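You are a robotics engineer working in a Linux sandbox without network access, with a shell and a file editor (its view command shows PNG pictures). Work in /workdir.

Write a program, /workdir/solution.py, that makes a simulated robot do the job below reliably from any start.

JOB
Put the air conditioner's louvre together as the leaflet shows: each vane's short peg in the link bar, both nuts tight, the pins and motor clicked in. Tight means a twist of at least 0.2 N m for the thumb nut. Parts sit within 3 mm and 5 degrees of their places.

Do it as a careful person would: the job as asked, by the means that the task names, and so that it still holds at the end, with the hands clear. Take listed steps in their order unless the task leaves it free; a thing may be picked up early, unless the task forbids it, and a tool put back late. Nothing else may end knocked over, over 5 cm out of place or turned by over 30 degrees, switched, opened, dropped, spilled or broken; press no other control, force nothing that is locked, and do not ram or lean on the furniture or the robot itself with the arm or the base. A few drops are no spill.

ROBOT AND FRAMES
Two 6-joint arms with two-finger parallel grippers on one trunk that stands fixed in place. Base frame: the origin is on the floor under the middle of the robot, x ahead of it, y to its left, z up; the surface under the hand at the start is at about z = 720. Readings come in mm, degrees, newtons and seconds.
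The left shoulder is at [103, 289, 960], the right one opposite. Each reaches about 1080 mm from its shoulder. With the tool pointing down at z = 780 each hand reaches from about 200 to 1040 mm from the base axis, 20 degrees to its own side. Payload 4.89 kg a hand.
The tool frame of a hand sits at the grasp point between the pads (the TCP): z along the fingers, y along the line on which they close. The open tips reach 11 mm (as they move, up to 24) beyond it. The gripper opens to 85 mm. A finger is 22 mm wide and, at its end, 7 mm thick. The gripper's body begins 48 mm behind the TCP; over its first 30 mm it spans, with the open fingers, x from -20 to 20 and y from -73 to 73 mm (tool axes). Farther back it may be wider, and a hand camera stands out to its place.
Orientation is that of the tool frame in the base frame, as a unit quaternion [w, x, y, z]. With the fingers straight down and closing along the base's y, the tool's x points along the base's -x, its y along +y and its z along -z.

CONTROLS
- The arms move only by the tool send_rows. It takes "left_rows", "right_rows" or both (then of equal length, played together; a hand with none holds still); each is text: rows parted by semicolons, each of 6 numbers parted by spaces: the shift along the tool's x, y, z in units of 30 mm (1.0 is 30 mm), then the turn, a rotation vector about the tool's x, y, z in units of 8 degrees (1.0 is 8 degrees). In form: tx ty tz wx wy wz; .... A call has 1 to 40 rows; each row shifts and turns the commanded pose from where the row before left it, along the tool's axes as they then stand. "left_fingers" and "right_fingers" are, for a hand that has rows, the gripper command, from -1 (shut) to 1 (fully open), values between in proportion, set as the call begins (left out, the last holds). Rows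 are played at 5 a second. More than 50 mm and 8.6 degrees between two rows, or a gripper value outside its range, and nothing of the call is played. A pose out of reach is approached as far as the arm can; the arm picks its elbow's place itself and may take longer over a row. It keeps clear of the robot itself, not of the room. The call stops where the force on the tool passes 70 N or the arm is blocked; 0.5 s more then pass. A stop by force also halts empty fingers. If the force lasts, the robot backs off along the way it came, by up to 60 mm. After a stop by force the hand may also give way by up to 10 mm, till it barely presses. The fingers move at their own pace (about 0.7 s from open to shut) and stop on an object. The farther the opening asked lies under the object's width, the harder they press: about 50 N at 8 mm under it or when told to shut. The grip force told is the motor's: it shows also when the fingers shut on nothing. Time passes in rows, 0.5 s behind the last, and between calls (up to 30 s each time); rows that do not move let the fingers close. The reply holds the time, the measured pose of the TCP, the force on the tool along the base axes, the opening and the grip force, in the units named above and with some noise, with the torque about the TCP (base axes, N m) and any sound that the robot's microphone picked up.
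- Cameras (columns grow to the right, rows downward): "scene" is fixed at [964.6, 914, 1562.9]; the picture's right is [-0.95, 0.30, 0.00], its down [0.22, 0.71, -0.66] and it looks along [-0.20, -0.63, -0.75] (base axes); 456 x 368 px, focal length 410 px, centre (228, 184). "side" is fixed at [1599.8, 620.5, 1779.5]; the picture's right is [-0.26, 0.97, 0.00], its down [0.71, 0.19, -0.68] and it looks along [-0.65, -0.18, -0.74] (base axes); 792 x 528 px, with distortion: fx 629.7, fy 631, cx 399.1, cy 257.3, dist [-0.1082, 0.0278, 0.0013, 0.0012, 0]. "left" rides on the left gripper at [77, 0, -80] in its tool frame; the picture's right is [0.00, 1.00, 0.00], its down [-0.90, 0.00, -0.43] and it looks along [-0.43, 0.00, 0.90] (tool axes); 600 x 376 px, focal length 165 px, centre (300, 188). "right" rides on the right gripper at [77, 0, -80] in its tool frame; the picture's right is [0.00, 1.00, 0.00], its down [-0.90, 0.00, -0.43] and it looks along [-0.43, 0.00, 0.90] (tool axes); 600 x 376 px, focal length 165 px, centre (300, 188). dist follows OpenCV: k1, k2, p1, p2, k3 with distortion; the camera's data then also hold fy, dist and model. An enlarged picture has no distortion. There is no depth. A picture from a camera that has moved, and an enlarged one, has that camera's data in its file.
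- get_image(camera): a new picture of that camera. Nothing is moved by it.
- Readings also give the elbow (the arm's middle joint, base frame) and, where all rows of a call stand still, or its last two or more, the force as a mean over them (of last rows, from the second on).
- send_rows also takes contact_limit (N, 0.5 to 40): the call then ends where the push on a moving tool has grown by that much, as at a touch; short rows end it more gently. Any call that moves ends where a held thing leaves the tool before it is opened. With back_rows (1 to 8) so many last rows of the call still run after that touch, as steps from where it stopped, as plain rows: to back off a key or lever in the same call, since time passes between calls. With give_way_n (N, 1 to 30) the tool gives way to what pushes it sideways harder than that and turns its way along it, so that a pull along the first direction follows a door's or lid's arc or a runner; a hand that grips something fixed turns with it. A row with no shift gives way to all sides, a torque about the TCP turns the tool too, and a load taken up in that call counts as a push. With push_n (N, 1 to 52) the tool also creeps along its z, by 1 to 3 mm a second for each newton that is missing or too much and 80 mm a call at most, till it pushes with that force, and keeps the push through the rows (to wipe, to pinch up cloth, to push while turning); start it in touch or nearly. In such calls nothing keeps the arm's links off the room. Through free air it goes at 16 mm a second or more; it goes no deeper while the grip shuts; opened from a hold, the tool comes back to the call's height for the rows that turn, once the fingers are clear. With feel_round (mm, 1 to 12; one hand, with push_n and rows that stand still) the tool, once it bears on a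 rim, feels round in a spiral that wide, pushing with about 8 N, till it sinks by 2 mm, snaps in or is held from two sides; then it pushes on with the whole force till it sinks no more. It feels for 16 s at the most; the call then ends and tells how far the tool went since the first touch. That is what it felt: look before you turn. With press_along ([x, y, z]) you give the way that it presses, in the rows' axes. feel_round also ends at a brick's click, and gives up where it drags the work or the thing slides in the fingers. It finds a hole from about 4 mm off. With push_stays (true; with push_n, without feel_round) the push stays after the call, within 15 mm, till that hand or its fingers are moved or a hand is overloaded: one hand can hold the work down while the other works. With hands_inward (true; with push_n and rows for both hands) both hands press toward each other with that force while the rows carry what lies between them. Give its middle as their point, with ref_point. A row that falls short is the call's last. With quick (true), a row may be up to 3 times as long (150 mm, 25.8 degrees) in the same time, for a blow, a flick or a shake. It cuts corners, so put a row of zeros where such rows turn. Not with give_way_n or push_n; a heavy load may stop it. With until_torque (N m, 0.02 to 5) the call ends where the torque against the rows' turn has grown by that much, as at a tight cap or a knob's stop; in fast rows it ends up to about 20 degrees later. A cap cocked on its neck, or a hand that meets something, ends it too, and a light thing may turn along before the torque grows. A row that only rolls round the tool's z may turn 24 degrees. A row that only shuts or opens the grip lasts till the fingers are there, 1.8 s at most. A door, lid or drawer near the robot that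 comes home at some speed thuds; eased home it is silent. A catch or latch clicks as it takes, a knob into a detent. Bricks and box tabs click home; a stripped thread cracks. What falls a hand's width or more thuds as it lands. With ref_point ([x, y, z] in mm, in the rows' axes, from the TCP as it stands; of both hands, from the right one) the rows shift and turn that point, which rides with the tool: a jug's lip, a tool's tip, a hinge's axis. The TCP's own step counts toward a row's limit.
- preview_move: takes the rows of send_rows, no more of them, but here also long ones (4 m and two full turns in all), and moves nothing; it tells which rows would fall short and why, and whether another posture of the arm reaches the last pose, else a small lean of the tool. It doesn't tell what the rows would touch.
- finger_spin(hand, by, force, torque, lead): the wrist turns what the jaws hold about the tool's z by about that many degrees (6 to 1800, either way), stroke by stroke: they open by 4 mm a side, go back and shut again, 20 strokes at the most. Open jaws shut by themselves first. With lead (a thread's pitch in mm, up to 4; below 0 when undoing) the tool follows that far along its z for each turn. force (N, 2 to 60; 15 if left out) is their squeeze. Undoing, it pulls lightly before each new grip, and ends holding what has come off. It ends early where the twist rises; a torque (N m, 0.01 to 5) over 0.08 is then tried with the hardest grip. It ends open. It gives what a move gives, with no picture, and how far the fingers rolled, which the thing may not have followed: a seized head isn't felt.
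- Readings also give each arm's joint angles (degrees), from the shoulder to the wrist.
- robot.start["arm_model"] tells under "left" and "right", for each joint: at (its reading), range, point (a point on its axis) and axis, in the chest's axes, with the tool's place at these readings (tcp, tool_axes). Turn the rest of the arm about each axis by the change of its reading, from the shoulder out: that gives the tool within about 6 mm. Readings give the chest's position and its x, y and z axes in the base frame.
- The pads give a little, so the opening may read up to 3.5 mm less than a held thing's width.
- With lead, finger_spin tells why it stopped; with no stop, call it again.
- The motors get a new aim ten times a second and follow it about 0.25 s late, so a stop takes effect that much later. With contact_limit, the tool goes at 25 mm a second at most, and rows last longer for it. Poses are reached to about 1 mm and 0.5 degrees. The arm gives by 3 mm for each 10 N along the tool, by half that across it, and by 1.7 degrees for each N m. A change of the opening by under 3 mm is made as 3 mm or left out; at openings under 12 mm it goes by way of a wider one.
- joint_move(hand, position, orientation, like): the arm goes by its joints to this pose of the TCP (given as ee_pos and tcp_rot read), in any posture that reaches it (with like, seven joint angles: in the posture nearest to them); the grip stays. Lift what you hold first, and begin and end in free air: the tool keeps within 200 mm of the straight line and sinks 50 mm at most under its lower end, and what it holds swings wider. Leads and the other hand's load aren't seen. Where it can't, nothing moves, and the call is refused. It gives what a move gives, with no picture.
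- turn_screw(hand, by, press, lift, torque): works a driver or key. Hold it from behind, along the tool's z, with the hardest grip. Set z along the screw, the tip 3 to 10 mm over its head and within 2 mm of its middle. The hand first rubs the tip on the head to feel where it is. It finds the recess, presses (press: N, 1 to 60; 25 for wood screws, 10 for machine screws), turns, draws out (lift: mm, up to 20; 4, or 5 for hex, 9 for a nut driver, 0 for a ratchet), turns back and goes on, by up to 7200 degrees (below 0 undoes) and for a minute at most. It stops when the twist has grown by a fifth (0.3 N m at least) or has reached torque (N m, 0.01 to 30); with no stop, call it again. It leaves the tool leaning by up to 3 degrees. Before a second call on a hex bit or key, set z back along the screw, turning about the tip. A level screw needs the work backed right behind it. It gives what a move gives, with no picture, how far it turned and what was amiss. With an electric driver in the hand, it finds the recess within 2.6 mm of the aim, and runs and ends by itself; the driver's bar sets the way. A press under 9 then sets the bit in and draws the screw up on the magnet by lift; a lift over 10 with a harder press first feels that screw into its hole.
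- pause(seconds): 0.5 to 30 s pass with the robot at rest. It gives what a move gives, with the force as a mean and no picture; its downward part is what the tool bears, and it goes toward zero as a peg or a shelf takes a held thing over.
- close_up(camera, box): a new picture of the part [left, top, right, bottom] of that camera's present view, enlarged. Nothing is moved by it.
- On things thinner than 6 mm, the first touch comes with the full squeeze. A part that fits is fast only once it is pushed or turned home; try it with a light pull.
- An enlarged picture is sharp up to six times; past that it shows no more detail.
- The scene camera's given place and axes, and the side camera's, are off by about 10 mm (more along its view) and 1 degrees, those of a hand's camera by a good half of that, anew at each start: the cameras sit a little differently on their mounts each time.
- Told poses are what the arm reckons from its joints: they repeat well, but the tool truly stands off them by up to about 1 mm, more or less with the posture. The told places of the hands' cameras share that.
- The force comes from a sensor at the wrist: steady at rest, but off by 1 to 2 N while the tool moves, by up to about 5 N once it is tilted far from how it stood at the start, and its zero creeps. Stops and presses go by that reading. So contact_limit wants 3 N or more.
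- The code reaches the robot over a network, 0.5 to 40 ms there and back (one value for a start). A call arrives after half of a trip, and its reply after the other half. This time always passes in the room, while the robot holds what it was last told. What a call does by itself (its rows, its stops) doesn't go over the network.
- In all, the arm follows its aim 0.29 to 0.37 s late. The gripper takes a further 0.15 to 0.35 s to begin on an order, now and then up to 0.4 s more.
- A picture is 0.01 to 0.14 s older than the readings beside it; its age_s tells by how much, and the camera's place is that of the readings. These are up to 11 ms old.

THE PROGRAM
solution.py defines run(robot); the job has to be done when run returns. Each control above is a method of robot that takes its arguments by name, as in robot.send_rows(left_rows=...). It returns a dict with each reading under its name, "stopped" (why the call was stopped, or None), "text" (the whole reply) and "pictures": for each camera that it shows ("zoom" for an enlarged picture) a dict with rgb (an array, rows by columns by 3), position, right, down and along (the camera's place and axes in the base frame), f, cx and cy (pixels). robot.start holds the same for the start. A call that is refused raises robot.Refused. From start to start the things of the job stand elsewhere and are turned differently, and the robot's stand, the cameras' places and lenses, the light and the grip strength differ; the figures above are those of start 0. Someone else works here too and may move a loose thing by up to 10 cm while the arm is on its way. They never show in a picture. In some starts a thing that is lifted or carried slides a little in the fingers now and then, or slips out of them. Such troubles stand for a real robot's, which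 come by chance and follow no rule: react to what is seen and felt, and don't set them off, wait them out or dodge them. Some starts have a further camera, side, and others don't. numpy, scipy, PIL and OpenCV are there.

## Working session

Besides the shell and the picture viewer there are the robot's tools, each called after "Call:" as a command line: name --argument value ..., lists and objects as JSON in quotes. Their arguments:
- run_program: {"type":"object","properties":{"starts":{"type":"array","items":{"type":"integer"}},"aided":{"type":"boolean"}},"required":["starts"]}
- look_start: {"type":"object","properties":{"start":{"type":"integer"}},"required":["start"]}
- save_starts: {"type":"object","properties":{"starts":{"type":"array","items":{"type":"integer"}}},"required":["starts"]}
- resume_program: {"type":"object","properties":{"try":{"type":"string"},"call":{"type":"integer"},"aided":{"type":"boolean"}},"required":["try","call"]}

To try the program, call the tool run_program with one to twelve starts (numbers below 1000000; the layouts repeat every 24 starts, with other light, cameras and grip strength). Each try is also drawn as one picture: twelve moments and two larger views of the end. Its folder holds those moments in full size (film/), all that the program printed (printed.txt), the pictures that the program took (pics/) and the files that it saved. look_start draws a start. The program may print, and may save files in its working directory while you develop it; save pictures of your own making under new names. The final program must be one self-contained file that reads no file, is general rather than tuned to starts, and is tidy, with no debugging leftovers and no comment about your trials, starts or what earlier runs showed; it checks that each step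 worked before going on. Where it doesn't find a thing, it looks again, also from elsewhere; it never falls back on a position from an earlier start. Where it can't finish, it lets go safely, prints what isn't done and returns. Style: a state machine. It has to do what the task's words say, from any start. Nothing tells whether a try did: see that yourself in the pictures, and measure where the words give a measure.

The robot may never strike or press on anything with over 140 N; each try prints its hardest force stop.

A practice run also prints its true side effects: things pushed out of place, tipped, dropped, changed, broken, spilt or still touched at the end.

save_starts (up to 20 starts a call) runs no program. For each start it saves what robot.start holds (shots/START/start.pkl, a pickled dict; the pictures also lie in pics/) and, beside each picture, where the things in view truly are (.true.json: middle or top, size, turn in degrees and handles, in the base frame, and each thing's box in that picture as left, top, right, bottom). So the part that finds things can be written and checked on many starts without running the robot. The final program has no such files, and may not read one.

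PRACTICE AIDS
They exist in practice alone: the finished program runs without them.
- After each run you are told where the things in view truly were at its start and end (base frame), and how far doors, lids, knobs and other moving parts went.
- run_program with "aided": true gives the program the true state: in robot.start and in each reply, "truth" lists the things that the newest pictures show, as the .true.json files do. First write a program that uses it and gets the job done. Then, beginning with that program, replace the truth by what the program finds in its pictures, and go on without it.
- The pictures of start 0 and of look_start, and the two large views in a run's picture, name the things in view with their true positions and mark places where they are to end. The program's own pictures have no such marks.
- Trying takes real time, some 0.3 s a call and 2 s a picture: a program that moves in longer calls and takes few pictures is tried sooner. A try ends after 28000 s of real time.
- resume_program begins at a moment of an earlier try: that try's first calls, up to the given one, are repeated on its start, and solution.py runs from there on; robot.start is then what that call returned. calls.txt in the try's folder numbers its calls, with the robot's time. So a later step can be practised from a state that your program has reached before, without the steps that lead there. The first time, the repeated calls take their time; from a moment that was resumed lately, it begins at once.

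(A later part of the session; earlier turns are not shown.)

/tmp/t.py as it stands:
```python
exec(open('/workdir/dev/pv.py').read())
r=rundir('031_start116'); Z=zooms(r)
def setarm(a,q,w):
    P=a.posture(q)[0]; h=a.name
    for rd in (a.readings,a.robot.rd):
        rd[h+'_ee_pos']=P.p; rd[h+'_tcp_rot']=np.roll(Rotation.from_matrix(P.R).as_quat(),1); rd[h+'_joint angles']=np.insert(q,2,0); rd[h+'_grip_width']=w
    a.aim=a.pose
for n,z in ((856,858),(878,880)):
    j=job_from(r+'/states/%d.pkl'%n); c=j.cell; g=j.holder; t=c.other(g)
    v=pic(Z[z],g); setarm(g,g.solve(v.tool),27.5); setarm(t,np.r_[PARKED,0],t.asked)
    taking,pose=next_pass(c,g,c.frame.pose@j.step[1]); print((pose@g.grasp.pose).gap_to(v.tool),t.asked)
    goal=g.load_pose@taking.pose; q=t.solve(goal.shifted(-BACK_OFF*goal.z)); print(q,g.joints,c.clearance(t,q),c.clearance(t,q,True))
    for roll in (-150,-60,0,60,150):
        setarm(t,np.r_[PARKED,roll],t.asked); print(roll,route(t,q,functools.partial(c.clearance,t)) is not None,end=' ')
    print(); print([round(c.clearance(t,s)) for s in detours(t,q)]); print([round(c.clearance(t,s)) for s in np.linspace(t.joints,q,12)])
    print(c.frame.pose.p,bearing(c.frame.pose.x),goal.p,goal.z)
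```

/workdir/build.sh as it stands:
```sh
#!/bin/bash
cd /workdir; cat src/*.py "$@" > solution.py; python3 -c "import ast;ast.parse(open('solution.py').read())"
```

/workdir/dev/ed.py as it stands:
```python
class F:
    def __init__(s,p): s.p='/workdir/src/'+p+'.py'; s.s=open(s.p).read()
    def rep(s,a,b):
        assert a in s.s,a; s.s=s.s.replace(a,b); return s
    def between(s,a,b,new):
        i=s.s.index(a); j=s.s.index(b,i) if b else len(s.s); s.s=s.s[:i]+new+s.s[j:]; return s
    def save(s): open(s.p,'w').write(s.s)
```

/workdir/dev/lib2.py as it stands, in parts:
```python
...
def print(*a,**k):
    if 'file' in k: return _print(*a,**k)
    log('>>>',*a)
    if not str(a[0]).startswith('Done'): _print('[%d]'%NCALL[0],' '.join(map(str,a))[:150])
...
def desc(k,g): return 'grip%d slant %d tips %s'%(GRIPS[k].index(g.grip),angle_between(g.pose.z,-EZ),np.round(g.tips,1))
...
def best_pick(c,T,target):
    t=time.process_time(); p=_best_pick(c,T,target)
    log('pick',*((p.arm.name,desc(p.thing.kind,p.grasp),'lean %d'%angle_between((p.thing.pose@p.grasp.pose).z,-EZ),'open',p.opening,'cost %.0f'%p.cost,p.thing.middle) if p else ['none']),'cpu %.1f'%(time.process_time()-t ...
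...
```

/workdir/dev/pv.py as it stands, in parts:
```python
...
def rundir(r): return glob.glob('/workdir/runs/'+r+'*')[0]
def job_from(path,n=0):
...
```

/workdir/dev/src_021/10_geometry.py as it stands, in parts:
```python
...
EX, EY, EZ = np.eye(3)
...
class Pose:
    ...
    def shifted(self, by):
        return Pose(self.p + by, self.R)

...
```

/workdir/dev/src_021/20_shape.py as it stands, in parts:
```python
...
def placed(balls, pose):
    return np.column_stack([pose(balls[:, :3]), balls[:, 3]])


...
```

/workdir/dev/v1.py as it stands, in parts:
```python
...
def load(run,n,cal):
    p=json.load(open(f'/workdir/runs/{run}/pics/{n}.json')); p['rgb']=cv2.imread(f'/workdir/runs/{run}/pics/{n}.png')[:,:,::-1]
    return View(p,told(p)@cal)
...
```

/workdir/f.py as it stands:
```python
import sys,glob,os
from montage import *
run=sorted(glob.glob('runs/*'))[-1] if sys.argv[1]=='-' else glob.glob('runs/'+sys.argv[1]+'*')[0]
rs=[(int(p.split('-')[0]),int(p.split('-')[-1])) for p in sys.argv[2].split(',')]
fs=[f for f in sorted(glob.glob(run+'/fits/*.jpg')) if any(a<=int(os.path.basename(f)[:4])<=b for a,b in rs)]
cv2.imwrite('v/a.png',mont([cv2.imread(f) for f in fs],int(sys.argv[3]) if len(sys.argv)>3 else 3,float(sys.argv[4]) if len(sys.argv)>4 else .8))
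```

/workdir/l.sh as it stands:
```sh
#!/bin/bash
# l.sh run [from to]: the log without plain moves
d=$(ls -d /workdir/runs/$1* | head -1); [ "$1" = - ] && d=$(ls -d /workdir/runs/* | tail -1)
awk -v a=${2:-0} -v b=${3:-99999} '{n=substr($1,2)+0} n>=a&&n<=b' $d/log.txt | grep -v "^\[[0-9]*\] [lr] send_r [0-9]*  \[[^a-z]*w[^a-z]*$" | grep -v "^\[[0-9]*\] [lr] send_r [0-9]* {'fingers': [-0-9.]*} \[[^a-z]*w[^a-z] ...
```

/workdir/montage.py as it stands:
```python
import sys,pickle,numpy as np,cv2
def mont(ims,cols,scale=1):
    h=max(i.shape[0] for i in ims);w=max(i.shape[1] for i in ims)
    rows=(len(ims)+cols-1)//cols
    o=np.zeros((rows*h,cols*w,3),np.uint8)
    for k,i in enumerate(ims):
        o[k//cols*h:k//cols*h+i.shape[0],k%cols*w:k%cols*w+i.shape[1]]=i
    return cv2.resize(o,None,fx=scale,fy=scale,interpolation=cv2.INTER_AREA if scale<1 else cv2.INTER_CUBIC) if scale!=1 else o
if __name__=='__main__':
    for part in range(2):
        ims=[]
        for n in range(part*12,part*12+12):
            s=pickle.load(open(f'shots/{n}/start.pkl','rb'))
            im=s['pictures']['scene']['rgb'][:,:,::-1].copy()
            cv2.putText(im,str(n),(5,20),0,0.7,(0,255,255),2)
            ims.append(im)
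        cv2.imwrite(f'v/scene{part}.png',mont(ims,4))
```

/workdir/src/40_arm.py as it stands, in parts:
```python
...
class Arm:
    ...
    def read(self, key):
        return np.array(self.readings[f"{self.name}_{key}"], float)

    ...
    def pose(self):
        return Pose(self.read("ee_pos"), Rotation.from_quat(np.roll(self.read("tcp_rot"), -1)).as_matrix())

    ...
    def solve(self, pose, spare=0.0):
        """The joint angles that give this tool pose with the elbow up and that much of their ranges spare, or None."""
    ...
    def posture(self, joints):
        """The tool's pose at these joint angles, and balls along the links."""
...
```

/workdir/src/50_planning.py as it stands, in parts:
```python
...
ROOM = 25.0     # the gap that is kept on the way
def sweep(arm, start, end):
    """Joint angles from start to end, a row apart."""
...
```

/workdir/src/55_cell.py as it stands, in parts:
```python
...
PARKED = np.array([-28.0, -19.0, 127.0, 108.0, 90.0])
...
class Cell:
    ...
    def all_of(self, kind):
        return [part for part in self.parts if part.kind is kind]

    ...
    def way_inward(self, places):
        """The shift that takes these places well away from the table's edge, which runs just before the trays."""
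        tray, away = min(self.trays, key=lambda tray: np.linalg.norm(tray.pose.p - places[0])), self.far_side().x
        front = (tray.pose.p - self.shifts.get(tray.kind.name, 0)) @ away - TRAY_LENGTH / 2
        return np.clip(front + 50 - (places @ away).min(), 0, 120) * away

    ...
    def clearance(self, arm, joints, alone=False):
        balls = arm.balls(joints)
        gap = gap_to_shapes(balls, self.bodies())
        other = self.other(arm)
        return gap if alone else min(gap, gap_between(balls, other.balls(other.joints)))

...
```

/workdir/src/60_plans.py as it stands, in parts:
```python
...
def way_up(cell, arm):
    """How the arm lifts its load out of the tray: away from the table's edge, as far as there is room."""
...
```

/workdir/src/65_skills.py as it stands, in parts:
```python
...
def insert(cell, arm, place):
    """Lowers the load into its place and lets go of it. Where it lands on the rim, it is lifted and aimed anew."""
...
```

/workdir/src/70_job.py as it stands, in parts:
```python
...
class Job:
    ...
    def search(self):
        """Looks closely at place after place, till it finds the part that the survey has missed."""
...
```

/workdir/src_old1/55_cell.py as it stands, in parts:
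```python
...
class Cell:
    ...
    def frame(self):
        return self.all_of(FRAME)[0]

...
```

```bash
cd /workdir; grep -n "roll" src/50_planning.py; cat >> /tmp/t.py <<'EOF'
    for roll in (-161,-150,-130):
        setarm(t,np.r_[PARKED,roll],t.asked); print(roll,[round(c.clearance(t,s)) for s in sweep(t,t.joints,q)])
    print([round(c.clearance(t,np.r_[PARKED,x])) for x in range(-170,170,20)])
EOF
python3 /tmp/t.py | tail -4
```

```text
51:    stops += [np.r_[stop[:5], roll] for stop in (*ends, ends.mean(0)) for roll in ends[:, 5] if roll != stop[5]]
-161 [50, 50, 50, 50, 50, 50, 50, 20, 8, 22, 15, 11, 29]
-150 [50, 50, 50, 50, 50, 50, 50, 20, 7, 24, 13, 9, 29]
-130 [50, 50, 50, 50, 50, 50, 50, 20, 5, 24, 10, 8, 29]
[50, 50, 50, 50, 50, 50, 50, 50, 50, 50, 50, 50, 50, 50, 50, 50, 50]
```

```bash
cd /workdir; cat > /tmp/e.py <<'EOF'
import sys; sys.path.insert(0,'/workdir/dev')
from ed import F
f=F('50_planning')
f.rep('''    for growth in (1.0, 0.0):
        def is_clear(joints):
            return clearance(joints) >= min(ROOM, *(''','''    for room, growth in ((ROOM, 1.0), (ROOM, 0.0), (ROOM / 2, 0.0)):
        def is_clear(joints):
            return clearance(joints) >= min(room, *(''')
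f.save()
EOF
python3 /tmp/e.py; python3 /tmp/t.py | grep "True\|False"; cat > /tmp/t3.py <<'EOF'
exec(open('/workdir/dev/pv.py').read())
import re
def setarm(a,q,w):
    P=a.posture(q)[0]; h=a.name
    for rd in (a.readings,a.robot.rd):
        rd[h+'_ee_pos']=P.p; rd[h+'_tcp_rot']=np.roll(Rotation.from_matrix(P.R).as_quat(),1); rd[h+'_joint angles']=np.insert(q,2,0); rd[h+'_grip_width']=w
    a.aim=a.pose
for run,n in (('031_start118',92),('031_start116',490),('031_start119',797),('029_start110',48),('030_start115',54)):
    r=rundir(run); S=sorted(int(f.split('/')[-1][:-4]) for f in glob.glob(r+'/states/*')); n=max(s for s in S if s<=n)
    j=job_from(r+'/states/%d.pkl'%n); c=j.cell
    for a in c.arms: setarm(a,np.r_[PARKED,0],40); a.load=None
    kind,place=j.step
    for t in c.all_of(kind):
        w=np.linalg.norm(c.way_inward(placed(kind.shape.balls,t.pose)[:,:3]))
        if w<30: continue
        t0=time.process_time(); p=best_pick(c,[t],c.frame.pose@place)
        if not p: print(run,t.middle,'none'); continue
        a=p.arm; setarm(a,a.solve((t.pose@p.grasp.pose).shifted(20*EZ)),p.grasp.width); a.load,a.grasp=kind,p.grasp; c.parts.remove(t)
        print(run[-3:],kind.name,t.middle.round(),'in %.0f'%w,desc(kind,p.grasp),'cost %.0f tips in %.0f'%(p.cost,np.linalg.norm(c.way_inward(t.pose(p.grasp.tips[None])))),way_up(c,a).round(),'%.1fs'%(time.process_time()-t0))
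        c.parts.append(t); a.load=None; setarm(a,np.r_[PARKED,0],40)
EOF
python3 /tmp/t3.py
```

```text
-150 True -60 True 0 True 60 True 150 True 
-150 True -60 True 0 True 60 True 150 True 
118 vane [867. 514. 733.] in 73 grip4 slant 89 tips [ 5.   4.8 58. ] cost 47 tips in 16 [ 51. -52.  45.] 7.5s
118 vane [817. 482. 733.] in 96 grip2 slant 89 tips [  4.    0.  -12.9] cost 44 tips in 0 [ 68. -68.  45.] 3.5s
116 pin [387.  98. 726.] in 69 grip1 slant 89 tips [  2.9  -0.6 -15.8] cost 65 tips in 68 [ 49. -49.  45.] 4.4s
119 pin [327.  47. 726.] in 71 grip0 slant 89 tips [ 4. -0.  6.] cost 50 tips in 70 [ 45. -55.  45.] 3.0s
110 vane [288.  45. 768.] in 114 grip1 slant 89 tips [  6.7   1.9 122.5] cost 70 tips in 92 [ 78. -83.  45.] 4.5s
115 vane [959. 645. 734.] in 34 grip1 slant 89 tips [  5.   -0.1 122.5] cost 38 tips in 0 [ 24. -24.  45.] 2.5s
115 vane [727. 512. 725.] in 120 grip1 slant 89 tips [ -3.    0.1 124. ] cost 60 tips in 0 [ 85. -85.  45.] 1.1s
```

```bash
cd /workdir; ./build.sh dev/lib2.py; sed -n '/^def twist_tight/,/^def press_home/p' solution.py | head -20
```

```text
def twist_tight(arm, seat):
    """Grips the nut and turns it on; gives whether it resisted enough before the fingers had slid down to the rail."""
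    zero, twist = arm.read("wrist_torque")[2], 0.0
    arm.grip(GRIPS[NUT][0].width - HARD_SQUEEZE)
    for _ in range(8):
        arm.press(HOLD_DOWN, 3 * STILL + rolls((0.5, 8 if twist > 2 * SNUG else 14)))
        twist, height = arm.read("wrist_torque")[2] - zero, seat.local(arm.pose.p)[2] - fingertip(arm.width)
        if twist > TIGHT or height < 5 or not arm.is_holding:
            break
    arm.grip(arm.width + 8)
    arm.shift((NUT_GRIP_HEIGHT - height) * EZ, 4)
    return twist > TIGHT and height > 2


def tighten(cell, place, offset):
    """Spins down the nut that sits at that offset from its place, then turns it on till the wrist feels it tight."""
    width = GRIPS[NUT][0].width
    arm, pose = over_place(cell, place, offset.p[2] + NUT_GRIP_HEIGHT + fingertip(width))
    pose = pose.shifted(cell.frame.pose.R @ (offset.p * [1, 1, 0]))
    cell.travel(arm, pose.shifted(30 * EZ), width + 10)
```

Call:
run_program --starts '[121,122,125,128]'

```text
start 121: the program ran to its end; ended at 2342 s after 909 calls; force stops 0; side effects: none; picture: runs/033_start121/film.png
truly, at the start (base frame, mm): louvre frame middle [763.0, 237.0, 805.0], turned -43.0 degrees; link bar middle [523.0, -21.0, 748.0], turned -45.0 degrees; louvre vane middle [748.0, 349.0, 746.0], turned -33.0 degrees; louvre vane middle [852.0, 453.0, 732.0], turned -60.0 degrees; louvre vane middle [972.0, 554.0, 733.0], turned 44.0 degrees; louvre vane middle [910.0, 292.0, 734.0], turned -136.0 degrees; louvre vane middle [831.0, 378.0, 734.0], turned 52.0 degrees; louvre vane middle [1096.0, 423.0, 733.0], turned 44.0 degrees; louvre vane middle [839.0, 420.0, 738.0], turned -60.0 degrees; top rail middle [569.0, 25.0, 741.0], turned -45.0 degrees; thumb nut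 middle [593.0, 72.0, 732.0], turned -34.0 degrees; thumb nut middle [450.0, -73.0, 734.0], turned 129.0 degrees; pivot pin middle [354.0, 49.0, 733.0], turned 124.0 degrees; pivot pin middle [387.0, 83.0, 733.0], turned 151.0 degrees; pivot pin middle [422.0, 19.0, 731.0], turned 63.0 degrees; pivot pin middle [417.0, -37.0, 731.0], turned 69.0 degrees
truly, at the end (base frame, mm): louvre frame middle [762.0, 238.0, 805.0], turned -44.0 degrees; link bar middle [776.0, 251.0, 748.0], turned 136.0 degrees; louvre vane middle [692.0, 312.0, 797.0], turned -44.0 degrees; louvre vane middle [766.0, 241.0, 797.0], turned -43.0 degrees; louvre vane middle [815.0, 194.0, 797.0], turned -43.0 degrees; louvre vane middle [790.0, 218.0, 797.0], turned -44.0 degrees; louvre vane middle [741.0, 265.0, 797.0], turned -44.0 degrees; louvre vane middle [839.0, 170.0, 797.0], turned -44.0 degrees; louvre vane middle [717.0, 289.0, 797.0], turned -44.0 degrees; top rail middle [762.0, 238.0, 873.0], turned -44.0 degrees; thumb nut middle [861.0, 143.0, 888.0], turned 46.0 degrees; thumb nut middle [664.0, 333.0, 888.0], turned 57.0 degrees; pivot pin middle [786.0, 214.0, 874.0], turned 170.0 degrees; pivot pin middle [737.0, 261.0, 874.0], turned 125.0 degrees; pivot pin middle [713.0, 285.0, 874.0], turned 115.0 degrees; pivot pin middle [835.0, 167.0, 874.0], turned 103.0 degrees
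[199] Setback: the left arm did not arrive: stopped in row 17 (left hand): the held thing left the tool; the commanded pose is now the measured one
[318] Setback: the left arm did not arrive: stopped in row 5 (left hand): the held thing left the tool; the commanded pose is now the measured one
[553] Setback: the thumb nut did not come tight
[893] swings 0.6 1.2 0.7 0.7 0.7 1.1 0.5
[908] swings 0.7 0.9 1.0 0.9 0.6 1.3 0.6
[909] The louvre is together.

start 122: the program ran to its end; ended at 2452 s after 946 calls; force stops 0; side effects: none; picture: runs/033_start122/film.png
truly, at the start (base frame, mm): louvre frame middle [695.0, 154.0, 805.0], turned -66.0 degrees; link bar middle [523.0, -21.0, 748.0], turned -45.0 degrees; louvre vane middle [884.0, 488.0, 730.0], turned -59.0 degrees; louvre vane middle [870.0, 259.0, 732.0], turned 90.0 degrees; louvre vane middle [1036.0, 448.0, 733.0], turned 44.0 degrees; louvre vane middle [814.0, 405.0, 730.0], turned 23.0 degrees; louvre vane middle [937.0, 371.0, 730.0], turned 146.0 degrees; louvre vane middle [778.0, 335.0, 726.0], turned -135.0 degrees; louvre vane middle [949.0, 480.0, 743.0], turned -113.0 degrees; top rail middle [569.0, 25.0, 741.0], turned -45.0 degrees; thumb nut middle [301.0, 6.0, 731.0], turned -65.0 degrees; thumb nut middle [450.0, -167.0, 732.0], turned 20.0 degrees; pivot pin middle [348.0, 47.0, 727.0], turned -130.0 degrees; pivot pin middle [611.0, 54.0, 727.0], turned 60.0 degrees; pivot pin middle [441.0, -6.0, 731.0], turned -112.0 degrees; pivot pin middle [386.0, 102.0, 727.0], turned 51.0 degrees
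truly, at the end (base frame, mm): louvre frame middle [696.0, 155.0, 805.0], turned -66.0 degrees; link bar middle [712.0, 163.0, 748.0], turned 114.0 degrees; louvre vane middle [714.0, 126.0, 797.0], turned -64.0 degrees; louvre vane middle [659.0, 250.0, 797.0], turned -64.0 degrees; louvre vane middle [728.0, 94.0, 797.0], turned -65.0 degrees; louvre vane middle [700.0, 157.0, 797.0], turned -66.0 degrees; louvre vane middle [742.0, 63.0, 797.0], turned -65.0 degrees; louvre vane middle [673.0, 219.0, 797.0], turned -66.0 degrees; louvre vane middle [687.0, 188.0, 797.0], turned -66.0 degrees; top rail middle [697.0, 154.0, 873.0], turned -66.0 degrees; thumb nut middle [751.0, 30.0, 888.0], turned -103.0 degrees; thumb nut middle [641.0, 280.0, 888.0], turned -144.0 degrees; pivot pin middle [724.0, 92.0, 874.0], turned -81.0 degrees; pivot pin middle [738.0, 61.0, 874.0], turned -151.0 degrees; pivot pin middle [656.0, 248.0, 874.0], turned 98.0 degrees; pivot pin middle [670.0, 216.0, 874.0], turned -69.0 degrees
[433] Setback: the fingers did not get hold of the pin
[825] Setback: not all the vanes are seen in their places
[839] Setback: not all the vanes are seen in their places
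[853] Setback: not all the vanes are seen in their places
[871] Setback: the frame and its two trays are not all in sight
[885] Setback: not all the vanes are seen in their places
[899] Setback: not all the vanes are seen in their places
[923] swings 2.6 6.2 3.6 -0.1 2.3 2.5 1.1
[945] swings 2.4 0.3 0.4 1.6 2.9 0.8 0.9
[946] The louvre is together.

start 125: the program ran to its end; ended at 2315 s after 908 calls; force stops 0; side effects: none; picture: runs/033_start125/film.png
truly, at the start (base frame, mm): louvre frame middle [620.0, 2.0, 805.0], turned 91.0 degrees; link bar middle [635.0, -295.0, 748.0], turned 0.0 degrees; louvre vane middle [679.0, 265.0, 740.0], turned 120.0 degrees; louvre vane middle [623.0, 337.0, 732.0], turned -109.0 degrees; louvre vane middle [561.0, 269.0, 740.0], turned 158.0 degrees; louvre vane middle [651.0, 219.0, 733.0], turned -92.0 degrees; louvre vane middle [536.0, 255.0, 732.0], turned -44.0 degrees; louvre vane middle [585.0, 434.0, 734.0], turned 88.0 degrees; louvre vane middle [681.0, 438.0, 734.0], turned 88.0 degrees; top rail middle [635.0, -230.0, 741.0], turned 0.0 degrees; thumb nut middle [579.0, -404.0, 734.0], turned -141.0 degrees; thumb nut middle [456.0, -345.0, 730.0], turned 55.0 degrees; pivot pin middle [574.0, -184.0, 731.0], turned 69.0 degrees; pivot pin middle [489.0, -451.0, 727.0], turned -60.0 degrees; pivot pin middle [717.0, -370.0, 731.0], turned 58.0 degrees; pivot pin middle [709.0, -450.0, 727.0], turned -10.0 degrees
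truly, at the end (base frame, mm): louvre frame middle [619.0, 2.0, 805.0], turned 91.0 degrees; link bar middle [601.0, 1.0, 748.0], turned 91.0 degrees; louvre vane middle [613.0, 69.0, 797.0], turned 94.0 degrees; louvre vane middle [616.0, -101.0, 797.0], turned 91.0 degrees; louvre vane middle [615.0, -67.0, 797.0], turned 91.0 degrees; louvre vane middle [612.0, 103.0, 797.0], turned 92.0 degrees; louvre vane middle [615.0, -32.0, 797.0], turned 89.0 degrees; louvre vane middle [614.0, 2.0, 797.0], turned 92.0 degrees; louvre vane middle [613.0, 35.0, 797.0], turned 92.0 degrees; top rail middle [618.0, 2.0, 873.0], turned 91.0 degrees; thumb nut middle [622.0, -135.0, 888.0], turned -57.0 degrees; thumb nut middle [616.0, 138.0, 888.0], turned 141.0 degrees; pivot pin middle [617.0, 36.0, 874.0], turned -55.0 degrees; pivot pin middle [617.0, 70.0, 874.0], turned -147.0 degrees; pivot pin middle [620.0, -100.0, 874.0], turned 97.0 degrees; pivot pin middle [619.0, -32.0, 874.0], turned 61.0 degrees
[424] Setback: the thumb nut did not come tight
[648] Setback: the fingers did not get hold of the pin
[893] swings -0.6 0.1 -2.5 -3.7 0.4 1.9 1.9
[907] swings 0.2 -1.1 -1.5 0.7 0.4 2.1 0.9
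[908] The louvre is together.

start 128: the program ran to its end; ended at 2686 s after 1008 calls; force stops 0; side effects: louvre pin5 on the floor; picture: runs/033_start128/film.png
truly, at the start (base frame, mm): louvre frame middle [837.0, 143.0, 805.0], turned 161.0 degrees; link bar middle [594.0, -92.0, 748.0], turned -45.0 degrees; louvre vane middle [988.0, 300.0, 742.0], turned -39.0 degrees; louvre vane middle [878.0, 380.0, 733.0], turned 142.0 degrees; louvre vane middle [984.0, 452.0, 732.0], turned 139.0 degrees; louvre vane middle [1034.0, 321.0, 730.0], turned 162.0 degrees; louvre vane middle [980.0, 445.0, 736.0], turned 139.0 degrees; louvre vane middle [934.0, 304.0, 732.0], turned -128.0 degrees; louvre vane middle [1095.0, 241.0, 730.0], turned 163.0 degrees; top rail middle [640.0, -46.0, 741.0], turned -45.0 degrees; thumb nut middle [636.0, 31.0, 732.0], turned 140.0 degrees; thumb nut middle [400.0, -87.0, 734.0], turned -33.0 degrees; pivot pin middle [590.0, -149.0, 731.0], turned -150.0 degrees; pivot pin middle [724.0, -59.0, 727.0], turned 143.0 degrees; pivot pin middle [414.0, -9.0, 727.0], turned -89.0 degrees; pivot pin middle [504.0, 30.0, 731.0], turned -83.0 degrees
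truly, at the end (base frame, mm): louvre frame middle [836.0, 146.0, 805.0], turned 160.0 degrees; link bar middle [831.0, 129.0, 748.0], turned -20.0 degrees; louvre vane middle [898.0, 118.0, 797.0], turned 161.0 degrees; louvre vane middle [931.0, 107.0, 797.0], turned 163.0 degrees; louvre vane middle [802.0, 153.0, 797.0], turned 162.0 degrees; louvre vane middle [770.0, 164.0, 797.0], turned 162.0 degrees; louvre vane middle [834.0, 141.0, 797.0], turned 160.0 degrees; louvre vane middle [867.0, 130.0, 797.0], turned 161.0 degrees; louvre vane middle [738.0, 175.0, 797.0], turned 161.0 degrees; top rail middle [837.0, 145.0, 873.0], turned -20.0 degrees; thumb nut middle [707.0, 192.0, 888.0], turned -117.0 degrees; thumb nut middle [965.0, 100.0, 888.0], turned 14.0 degrees; pivot pin middle [580.0, -105.0, 739.0], turned -103.0 degrees; pivot pin middle [724.0, -59.0, 727.0], turned 143.0 degrees; pivot pin middle [414.0, -9.0, 727.0], turned -89.0 degrees; pivot pin middle [828.0, 211.0, 727.0], turned -179.0 degrees
[349] Setback: the left arm did not arrive: stopped in row 7 (left hand): the held thing left the tool; the commanded pose is now the measured one
[564] Setback: the pin does not sit right
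[570] Setback: the pin is not where it was seen
[574] Setback: the pin is not where it was seen
[686] Setback: the pin does not sit right
[692] Setback: the pin is not where it was seen
[714] Setback: the pin is not where it was seen
[736] Setback: the pin is not where it was seen
[758] Setback: the pin is not where it was seen
[825] Setback: the left arm did not arrive: it fell short
[829] Setback: the left arm did not arrive: it fell short
[833] Setback: the left arm did not arrive: it fell short
[855] Setback: the pin does not sit right
[877] Setback: the pin is not where it was seen
[899] Setback: the pin is not where it was seen
[921] Setback: the pin is not where it was seen
[925] Setback: the pin is not where it was seen
[929] Setback: the pin is not where it was seen
[951] Setback: the pin is not where it was seen
[955] Setback: the pin is not where it was seen
[959] Setback: the pin is not where it was seen
[981] Setback: the pin is not where it was seen
[985] Setback: the pin is not where it was seen
[989] Setback: the pin is not where it was seen
[1008] Not done: pin, pin, pin, pin, pin, pin, motor
```

```bash
cd /workdir; W=160 ./l.sh 033_start128 530 566 | grep -v "== \(plan\|choose\|take\|recover\)"; cat > dev/nuts.py <<'EOF'
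import glob,re,sys
for d in sorted(glob.glob('/workdir/runs/0[3-9]*')):
    if int(d.split('/')[-1][:3])<int(sys.argv[1]): continue
    try: L=open(d+'/log.txt').read().split('\n')
    except: continue
    for i,l in enumerate(L):
        if '== screw_down' in l:
            o=[]; fr=''
            for k in L[i+1:i+80]:
                m=re.search(r"send_r (\d+) \{'push_n': \d+\} \[(.*?)\] w(\S+).* T(\S+)",k)
                if m: o.append('%.0f/%.1f/%s'%(float(m[2].split()[2])-900,float(m[3])-20,m[4].replace('0.','.')))
                m=re.search(r"send_r 24 .* T(\S+)",k)
                if m: o.append('z'+m[1])
                if "'fingers': -0.59" in k: o.append('|')
                if 'Setback' in k: o.append('FAIL')
                m=re.search(r'fit frame frame q\S+ d \[(.*?)\] \[(.*?)\]',k)
                if m: fr=m[2].split()[2]
                if m or '== plan' in k or '== screw' in k: break
            print(d[-3:],l.split()[0],' '.join(o),'yaw',fr)
EOF
python3 dev/nuts.py 33
```

```text
[531] fit locate_load pin q0.99 d [0.12 -0.01 -0.27] [0.05 0.04 -0.01]
[531] fit frame frame q0.69 d [-0.08 0.13 -0.12] [0. 0. -0.12]
[533] l send_r 13 {cl: 12} [841. 143.1 912.2] w14.1 F [-1.6 0.4 0.3] STOP row 12 touch; the comma 
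[534] fit locate_load pin q0.99 d [0.1 0.01 -0.02] [-0.77 2.16 0.04]
[534] fit frame frame q0.91 d [-0.2 0.48 -0.64] [0. 0. 1.03]
[536] == check step 11 t1567
[537] fit frame frame q0.77 d [0.16 0.11 -0.09] [-0. 0. -0.36]
[537] fit fitted pin q0.90 d [-0.56 0.28 8.1 ] [0.07 -1.74 -0. ]
[537] == click_in step 11 t1567
[539] l send_r 9 {cl: 4.0} [841.2 143.1 920.5] w0.0 F [-0.5 -0.5 1.2] STOP row 9 touch; the comman 
[540] l send_r 17 {cl: 40} [840.6 143.4 913.6] w0.0 F [-4.5 1.4 19.6] heard: snap
[541] l send_r 6 {'push_n': 25} [840.5 143.4 913.5] w0.0 F [-4.6 1.5 24. ] T0.04 
[542] l send_r 6 {'push_n': 40} [840.6 143.3 913.3] w0.0 F [-10. 2.9 38.8] 
[543] l send_r 6 {'push_n': 51} [840.6 143.2 913.2] w0.0 F [-12.3 4. 51.2] 
[545] == check step 11 t1584
[546] fit frame frame q0.79 d [-0.36 0.29 -0.55] [-0. -0. 0.05]
[546] fit fitted pin q0.97 d [0.49 0.37 2.18] [-0.06 -0.72 0. ]
[546] == click_in step 11 t1584
[548] l send_r 10 {cl: 4.0} [840.5 143.4 913.9] w0.0 F [-0.4 -0.7 1.6] STOP row 10 touch; the comma 
[549] l send_r 17 {cl: 40} [840.5 143.5 913.5] w0.0 F [-5.9 1.5 30.4] 
[550] l send_r 6 {'push_n': 25} [840.5 143.5 913.5] w0.0 F [-5. 1.7 25.4] T0.02 
[551] l send_r 6 {'push_n': 40} [840.5 143.5 913.4] w0.0 F [-7.4 2.7 39.7] 
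[552] l send_r 6 {'push_n': 51} [840.6 143.4 913.4] w0.0 F [-9.4 2.8 49.9] 
[554] == check step 11 t1602
[555] fit frame frame q0.80 d [-0.68 -0.1 -0.43] [-0. -0. -0.01]
[555] fit fitted pin q0.97 d [0.8 0.56 2.31] [-0.74 -0.6 -0. ]
[555] == click_in step 11 t1602
[557] l send_r 10 {cl: 4.0} [841.5 142.7 913.8] w0.0 F [-0.6 0.7 3.1] 
[558] l send_r 17 {cl: 40} [842. 142.9 913.2] w0.0 F [-3.4 1.1 31.5] 
[559] l send_r 6 {'push_n': 25} [841.9 143. 913.2] w0.0 F [-2.2 1. 25. ] T0.03 
[560] l send_r 6 {'push_n': 40} [842. 142.9 913. ] w0.0 F [-4.9 1.5 40.8] 
[561] l send_r 6 {'push_n': 51} [842. 142.9 912.9] w0.0 F [-6.6 2. 50.7] 
[563] == check step 11 t1619
[564] fit frame frame q0.80 d [0.01 0.17 -0.2 ] [-0. -0. -0.01]
[564] fit fitted pin q0.97 d [0.68 0.53 2.06] [-0.51 -0.46 0. ]
[564] >>> Setback: the pin does not sit right
[566] l send_r 13 {cl: 5.0} [841.7 143. 963.2] w40.0 F [-0.5 0.2 -0.5] 
121 [483] z0.00 | 10/5.5/.16 10/5.5/.25 10/5.9/.28 9/5.9/.32 9/5.9/.36 yaw -0.39
121 [523] z0.00 | 11/6.3/.17 11/6.3/.20 11/6.6/.24 10/6.6/.28 10/6.6/.30 8/6.6/.24 7/6.6/.16 5/6.6/.04 | 1/5.9/.16 | 1/5.5/.50 | 1/5.5/.52 FAIL yaw 
121 [554] z0.00 | 9/6.3/.00 7/5.5/.09 5/5.9/.42 yaw -0.26
122 [371] z0.01 | 11/6.5/.40 yaw -0.25
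122 [405] z0.01 | 12/5.8/.23 12/5.8/.31 11/5.8/.38 yaw 0.77
125 [359] z0.01 | 14/6.8/.11 11/6.5/.01 9/5.6/.14 8/5.6/.22 8/5.6/.25 8/5.9/.29 7/5.9/.32 6/5.9/.38 yaw 0.05
125 [400] z0.00 | 8/6.8/.10 3/6.5/.03 | 2/5.9/.43 | 2/5.6/.49 | 2/5.9/.38 FAIL yaw 
125 [425] z0.02 | 14/5.9/.37 yaw 0.
128 [447] z0.01 | 12/6.0/.24 11/6.0/.25 11/6.0/.34 yaw 1.1
128 [484] z0.00 | 16/6.8/.21 16/6.8/.26 15/6.8/.22 14/6.8/.16 12/6.8/.04 10/6.0/-.06 8/6.0/.29 8/6.0/.33 yaw -0.12
```

```bash
cd /workdir; python3 - <<'EOF'
import glob,pickle,os,re
import numpy as np
for r in sorted(glob.glob('runs/0[23]*')):
    if int(r[5:8]) not in (29,30,31,33): continue
    S=sorted(int(f[:-4]) for f in os.listdir(r+'/states')); z={}
    for n in S:
        d=pickle.load(open(r+'/states/%d.pkl'%n,'rb'))
        if d['frame']: z[d['steps']]=d['frame'][0][1][2]
    L=open(r+'/log.txt').read().split('\n'); h=[]
    for i,l in enumerate(L):
        if 'Done: pin' in l or 'Done: motor' in l or 'Done: thumb' in l: h.append(re.search(r'd \[(.*?)\]',L[i-1])[1].split()[2])
    print(r[-3:],' '.join('%.1f'%(z[k]-745) for k in sorted(z)),'|',' '.join('%.1f'%float(x) for x in h))
EOF
grep -n "BASE_HEIGHT =\|BASE_HEIGHT," src/2*.py | head -3; awk '{n=substr($1,2)+0} n>=409&&n<=418' runs/033_start125/log.txt | cut -c1-130; python3 f.py 033_start128 531-564 4 0.52
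```

```text
106 -1.5 -1.3 -1.4 -1.5 -1.5 -1.6 -1.7 -1.5 -1.4 -1.2 -1.6 -1.5 -1.4 -1.4 -1.5 -1.3 -0.9 -1.2 -1.1 | 0.0 0.5 0.3 0.4 1.1 0.9 0.9 0.4 0.0
107 -1.1 -1.3 -1.3 -1.3 -1.2 -1.5 -1.4 -1.6 -1.3 -1.0 -1.0 -1.1 -1.6 -1.4 -1.3 -1.4 -0.6 -1.0 -0.6 | 0.4 0.4 0.3 1.3 1.2 1.2 1.6 -0.1 0.1
109 -1.7 -1.4 -1.5 -1.3 -1.3 -1.4 -1.3 -1.1 -1.3 -1.1 -1.2 -1.6 -1.4 -1.3 -1.5 -1.3 -0.3 -1.2 -0.9 | 0.2 0.6 0.6 0.2 0.4 0.5 0.4 -0.1 -0.1
110 -1.6 -1.4 -1.5 -1.5 -1.3 -1.4 -1.3 -1.0 -1.2 -1.0 -0.7 -1.5 -1.4 -1.5 -0.8 -1.4 -0.0 -1.1 -1.1 | 0.6 0.1 -0.1 -0.2 0.2 0.1 0.0 -0.5 0.1
111 -1.2 -1.0 -1.4 -1.5 -1.3 -1.4 -1.4 -1.4 -1.1 -0.8 -1.1 -1.2 -1.1 -1.2 -1.2 -1.3 -1.0 -1.1 -1.2 | 1.4 -0.1 1.4 0.9 1.2 1.2 1.6 0.3 0.1
112 -1.2 -1.6 -1.9 -1.6 -1.4 -1.4 -1.5 -1.4 -1.4 -1.1 -1.2 -1.0 -1.4 -1.5 -1.4 -1.4 -1.5 -1.3 -1.2 | 0.3 0.5 0.1 0.4 0.4 0.3 -0.1 0.0 0.4
113 -1.6 -2.0 -1.9 -1.8 -1.9 -2.2 -2.1 -2.0 -1.7 -1.6 -1.4 -1.1 -1.7 -2.1 -1.8 -1.5 -2.1 -1.5 -1.5 | 0.8 1.6 0.4 1.8 1.5 0.5 -0.1 -0.0 0.2
115 -1.5 -1.1 -1.2 -1.1 -1.1 -1.3 -1.4 -1.4 -1.3 -1.2 -1.1 -1.4 -1.5 -1.3 -1.4 -1.4 -1.1 -1.3 -1.8 | 0.8 0.2 0.8 0.9 0.9 0.7 1.2 -0.0 0.3
116 -2.1 -1.8 -1.5 -1.5 -1.5 -1.8 -1.8 -1.6 -1.3 -1.3 -1.6 -2.2 -1.4 -1.4 -1.5 -1.8 -0.5 -1.1 -1.2 | -0.1 0.0 1.4 0.2 0.3 0.5 0.1 -0.3 0.0
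117 -1.5 -1.1 -1.1 -1.3 -1.4 -1.4 -1.4 -1.4 -1.3 -1.7 -1.3 -1.8 -1.5 -1.2 -1.2 -1.1 0.3 -0.8 -1.3 | 0.8 0.8 0.5 -0.3 0.5 1.2 0.3 -0.1 0.2
118 -0.8 -1.0 -0.4 -0.5 -0.6 -0.7 -1.2 -1.2 | 
119 -1.7 -1.6 -1.5 -1.9 -1.7 -1.7 -1.7 -1.6 -1.9 -1.7 -1.7 -2.2 -2.0 -1.8 -1.6 -1.7 -0.4 -1.6 -1.8 | -0.1 1.3 1.6 1.5 1.5 1.0 1.4 0.1 0.2
121 -2.2 -2.5 -2.3 -2.2 -2.3 -2.5 -2.6 -2.4 -2.2 -2.5 -2.1 -2.5 -2.9 -2.7 -2.3 -2.6 -2.4 -2.5 -1.8 | 0.7 0.0 1.6 1.6 1.2 0.4 0.5 0.1 0.4
122 -1.8 -1.7 -1.8 -1.9 -2.0 -2.0 -1.8 -1.6 -1.9 -1.7 -1.6 -0.3 -1.5 -2.0 -1.9 -1.7 -1.5 -1.5 -1.6 | -0.4 0.0 -0.4 -0.0 1.2 1.0 -0.3 -0.1 -0.0
125 -1.2 -0.7 -0.9 -1.0 -0.9 -1.0 -1.1 -1.1 -1.3 -1.1 -1.1 -1.6 -1.8 -1.8 -1.7 -1.2 -1.3 -1.5 -1.9 | 0.9 1.2 1.1 -0.1 -0.3 0.1 0.5 -0.0 0.3
128 -1.7 -1.6 -1.5 -1.7 -1.7 -1.8 -1.7 -1.3 -1.4 -1.3 -1.1 -3.0 | -0.1 0.0
src/25_models.py:7:BASE_HEIGHT, POST_HEIGHT, STUD_TOP, RAIL_THICKNESS = 24.0, 124.0, 146.0, 10.0
[409] r send_r 17 {'push_n': 25} [617.3 139.8 902.8] w26.5 F [-2.1 -1.1 22.9] T0.03  
[410] r send_r 4 {'fingers': -0.19} [617.3 139.7 902.9] w35.3 F [-0.9  0.1 -0.1]  
[411] r send_r 3  [616.5 139.6 901.1] w35.3 F [1.6 1.  3.1]  
[412] r send_r 4 {'fingers': -0.59} [616.1 139.5 902. ] w26.5 F [-0.5  1.3  5.2]  
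[413] r send_r 17 {'push_n': 25} [616.9 139.8 901.8] w25.9 F [-0.1 -1.7 25.1] T0.43  
[414] r send_r 4 {'fingers': -0.2} [617.  139.8 901.9] w33.7 F [ 0.1 -0.4 -0.8]  
[415] r send_r 3  [617.4 139.2 901. ] w34.0 F [2.4 1.9 5.5]  
[416] r send_r 4 {'fingers': -0.59} [616.7 139.2 902.2] w25.9 F [2.5 1.1 5.1]  
[417] r send_r 17 {'push_n': 25} [617.7 139.5 901.5] w25.6 F [ 0.1 -0.6 25.4] T0.49  
[418] r send_r 4 {'fingers': -0.21} [617.7 139.5 901.5] w33.7 F [-0.8  0.6  0.3]  
```

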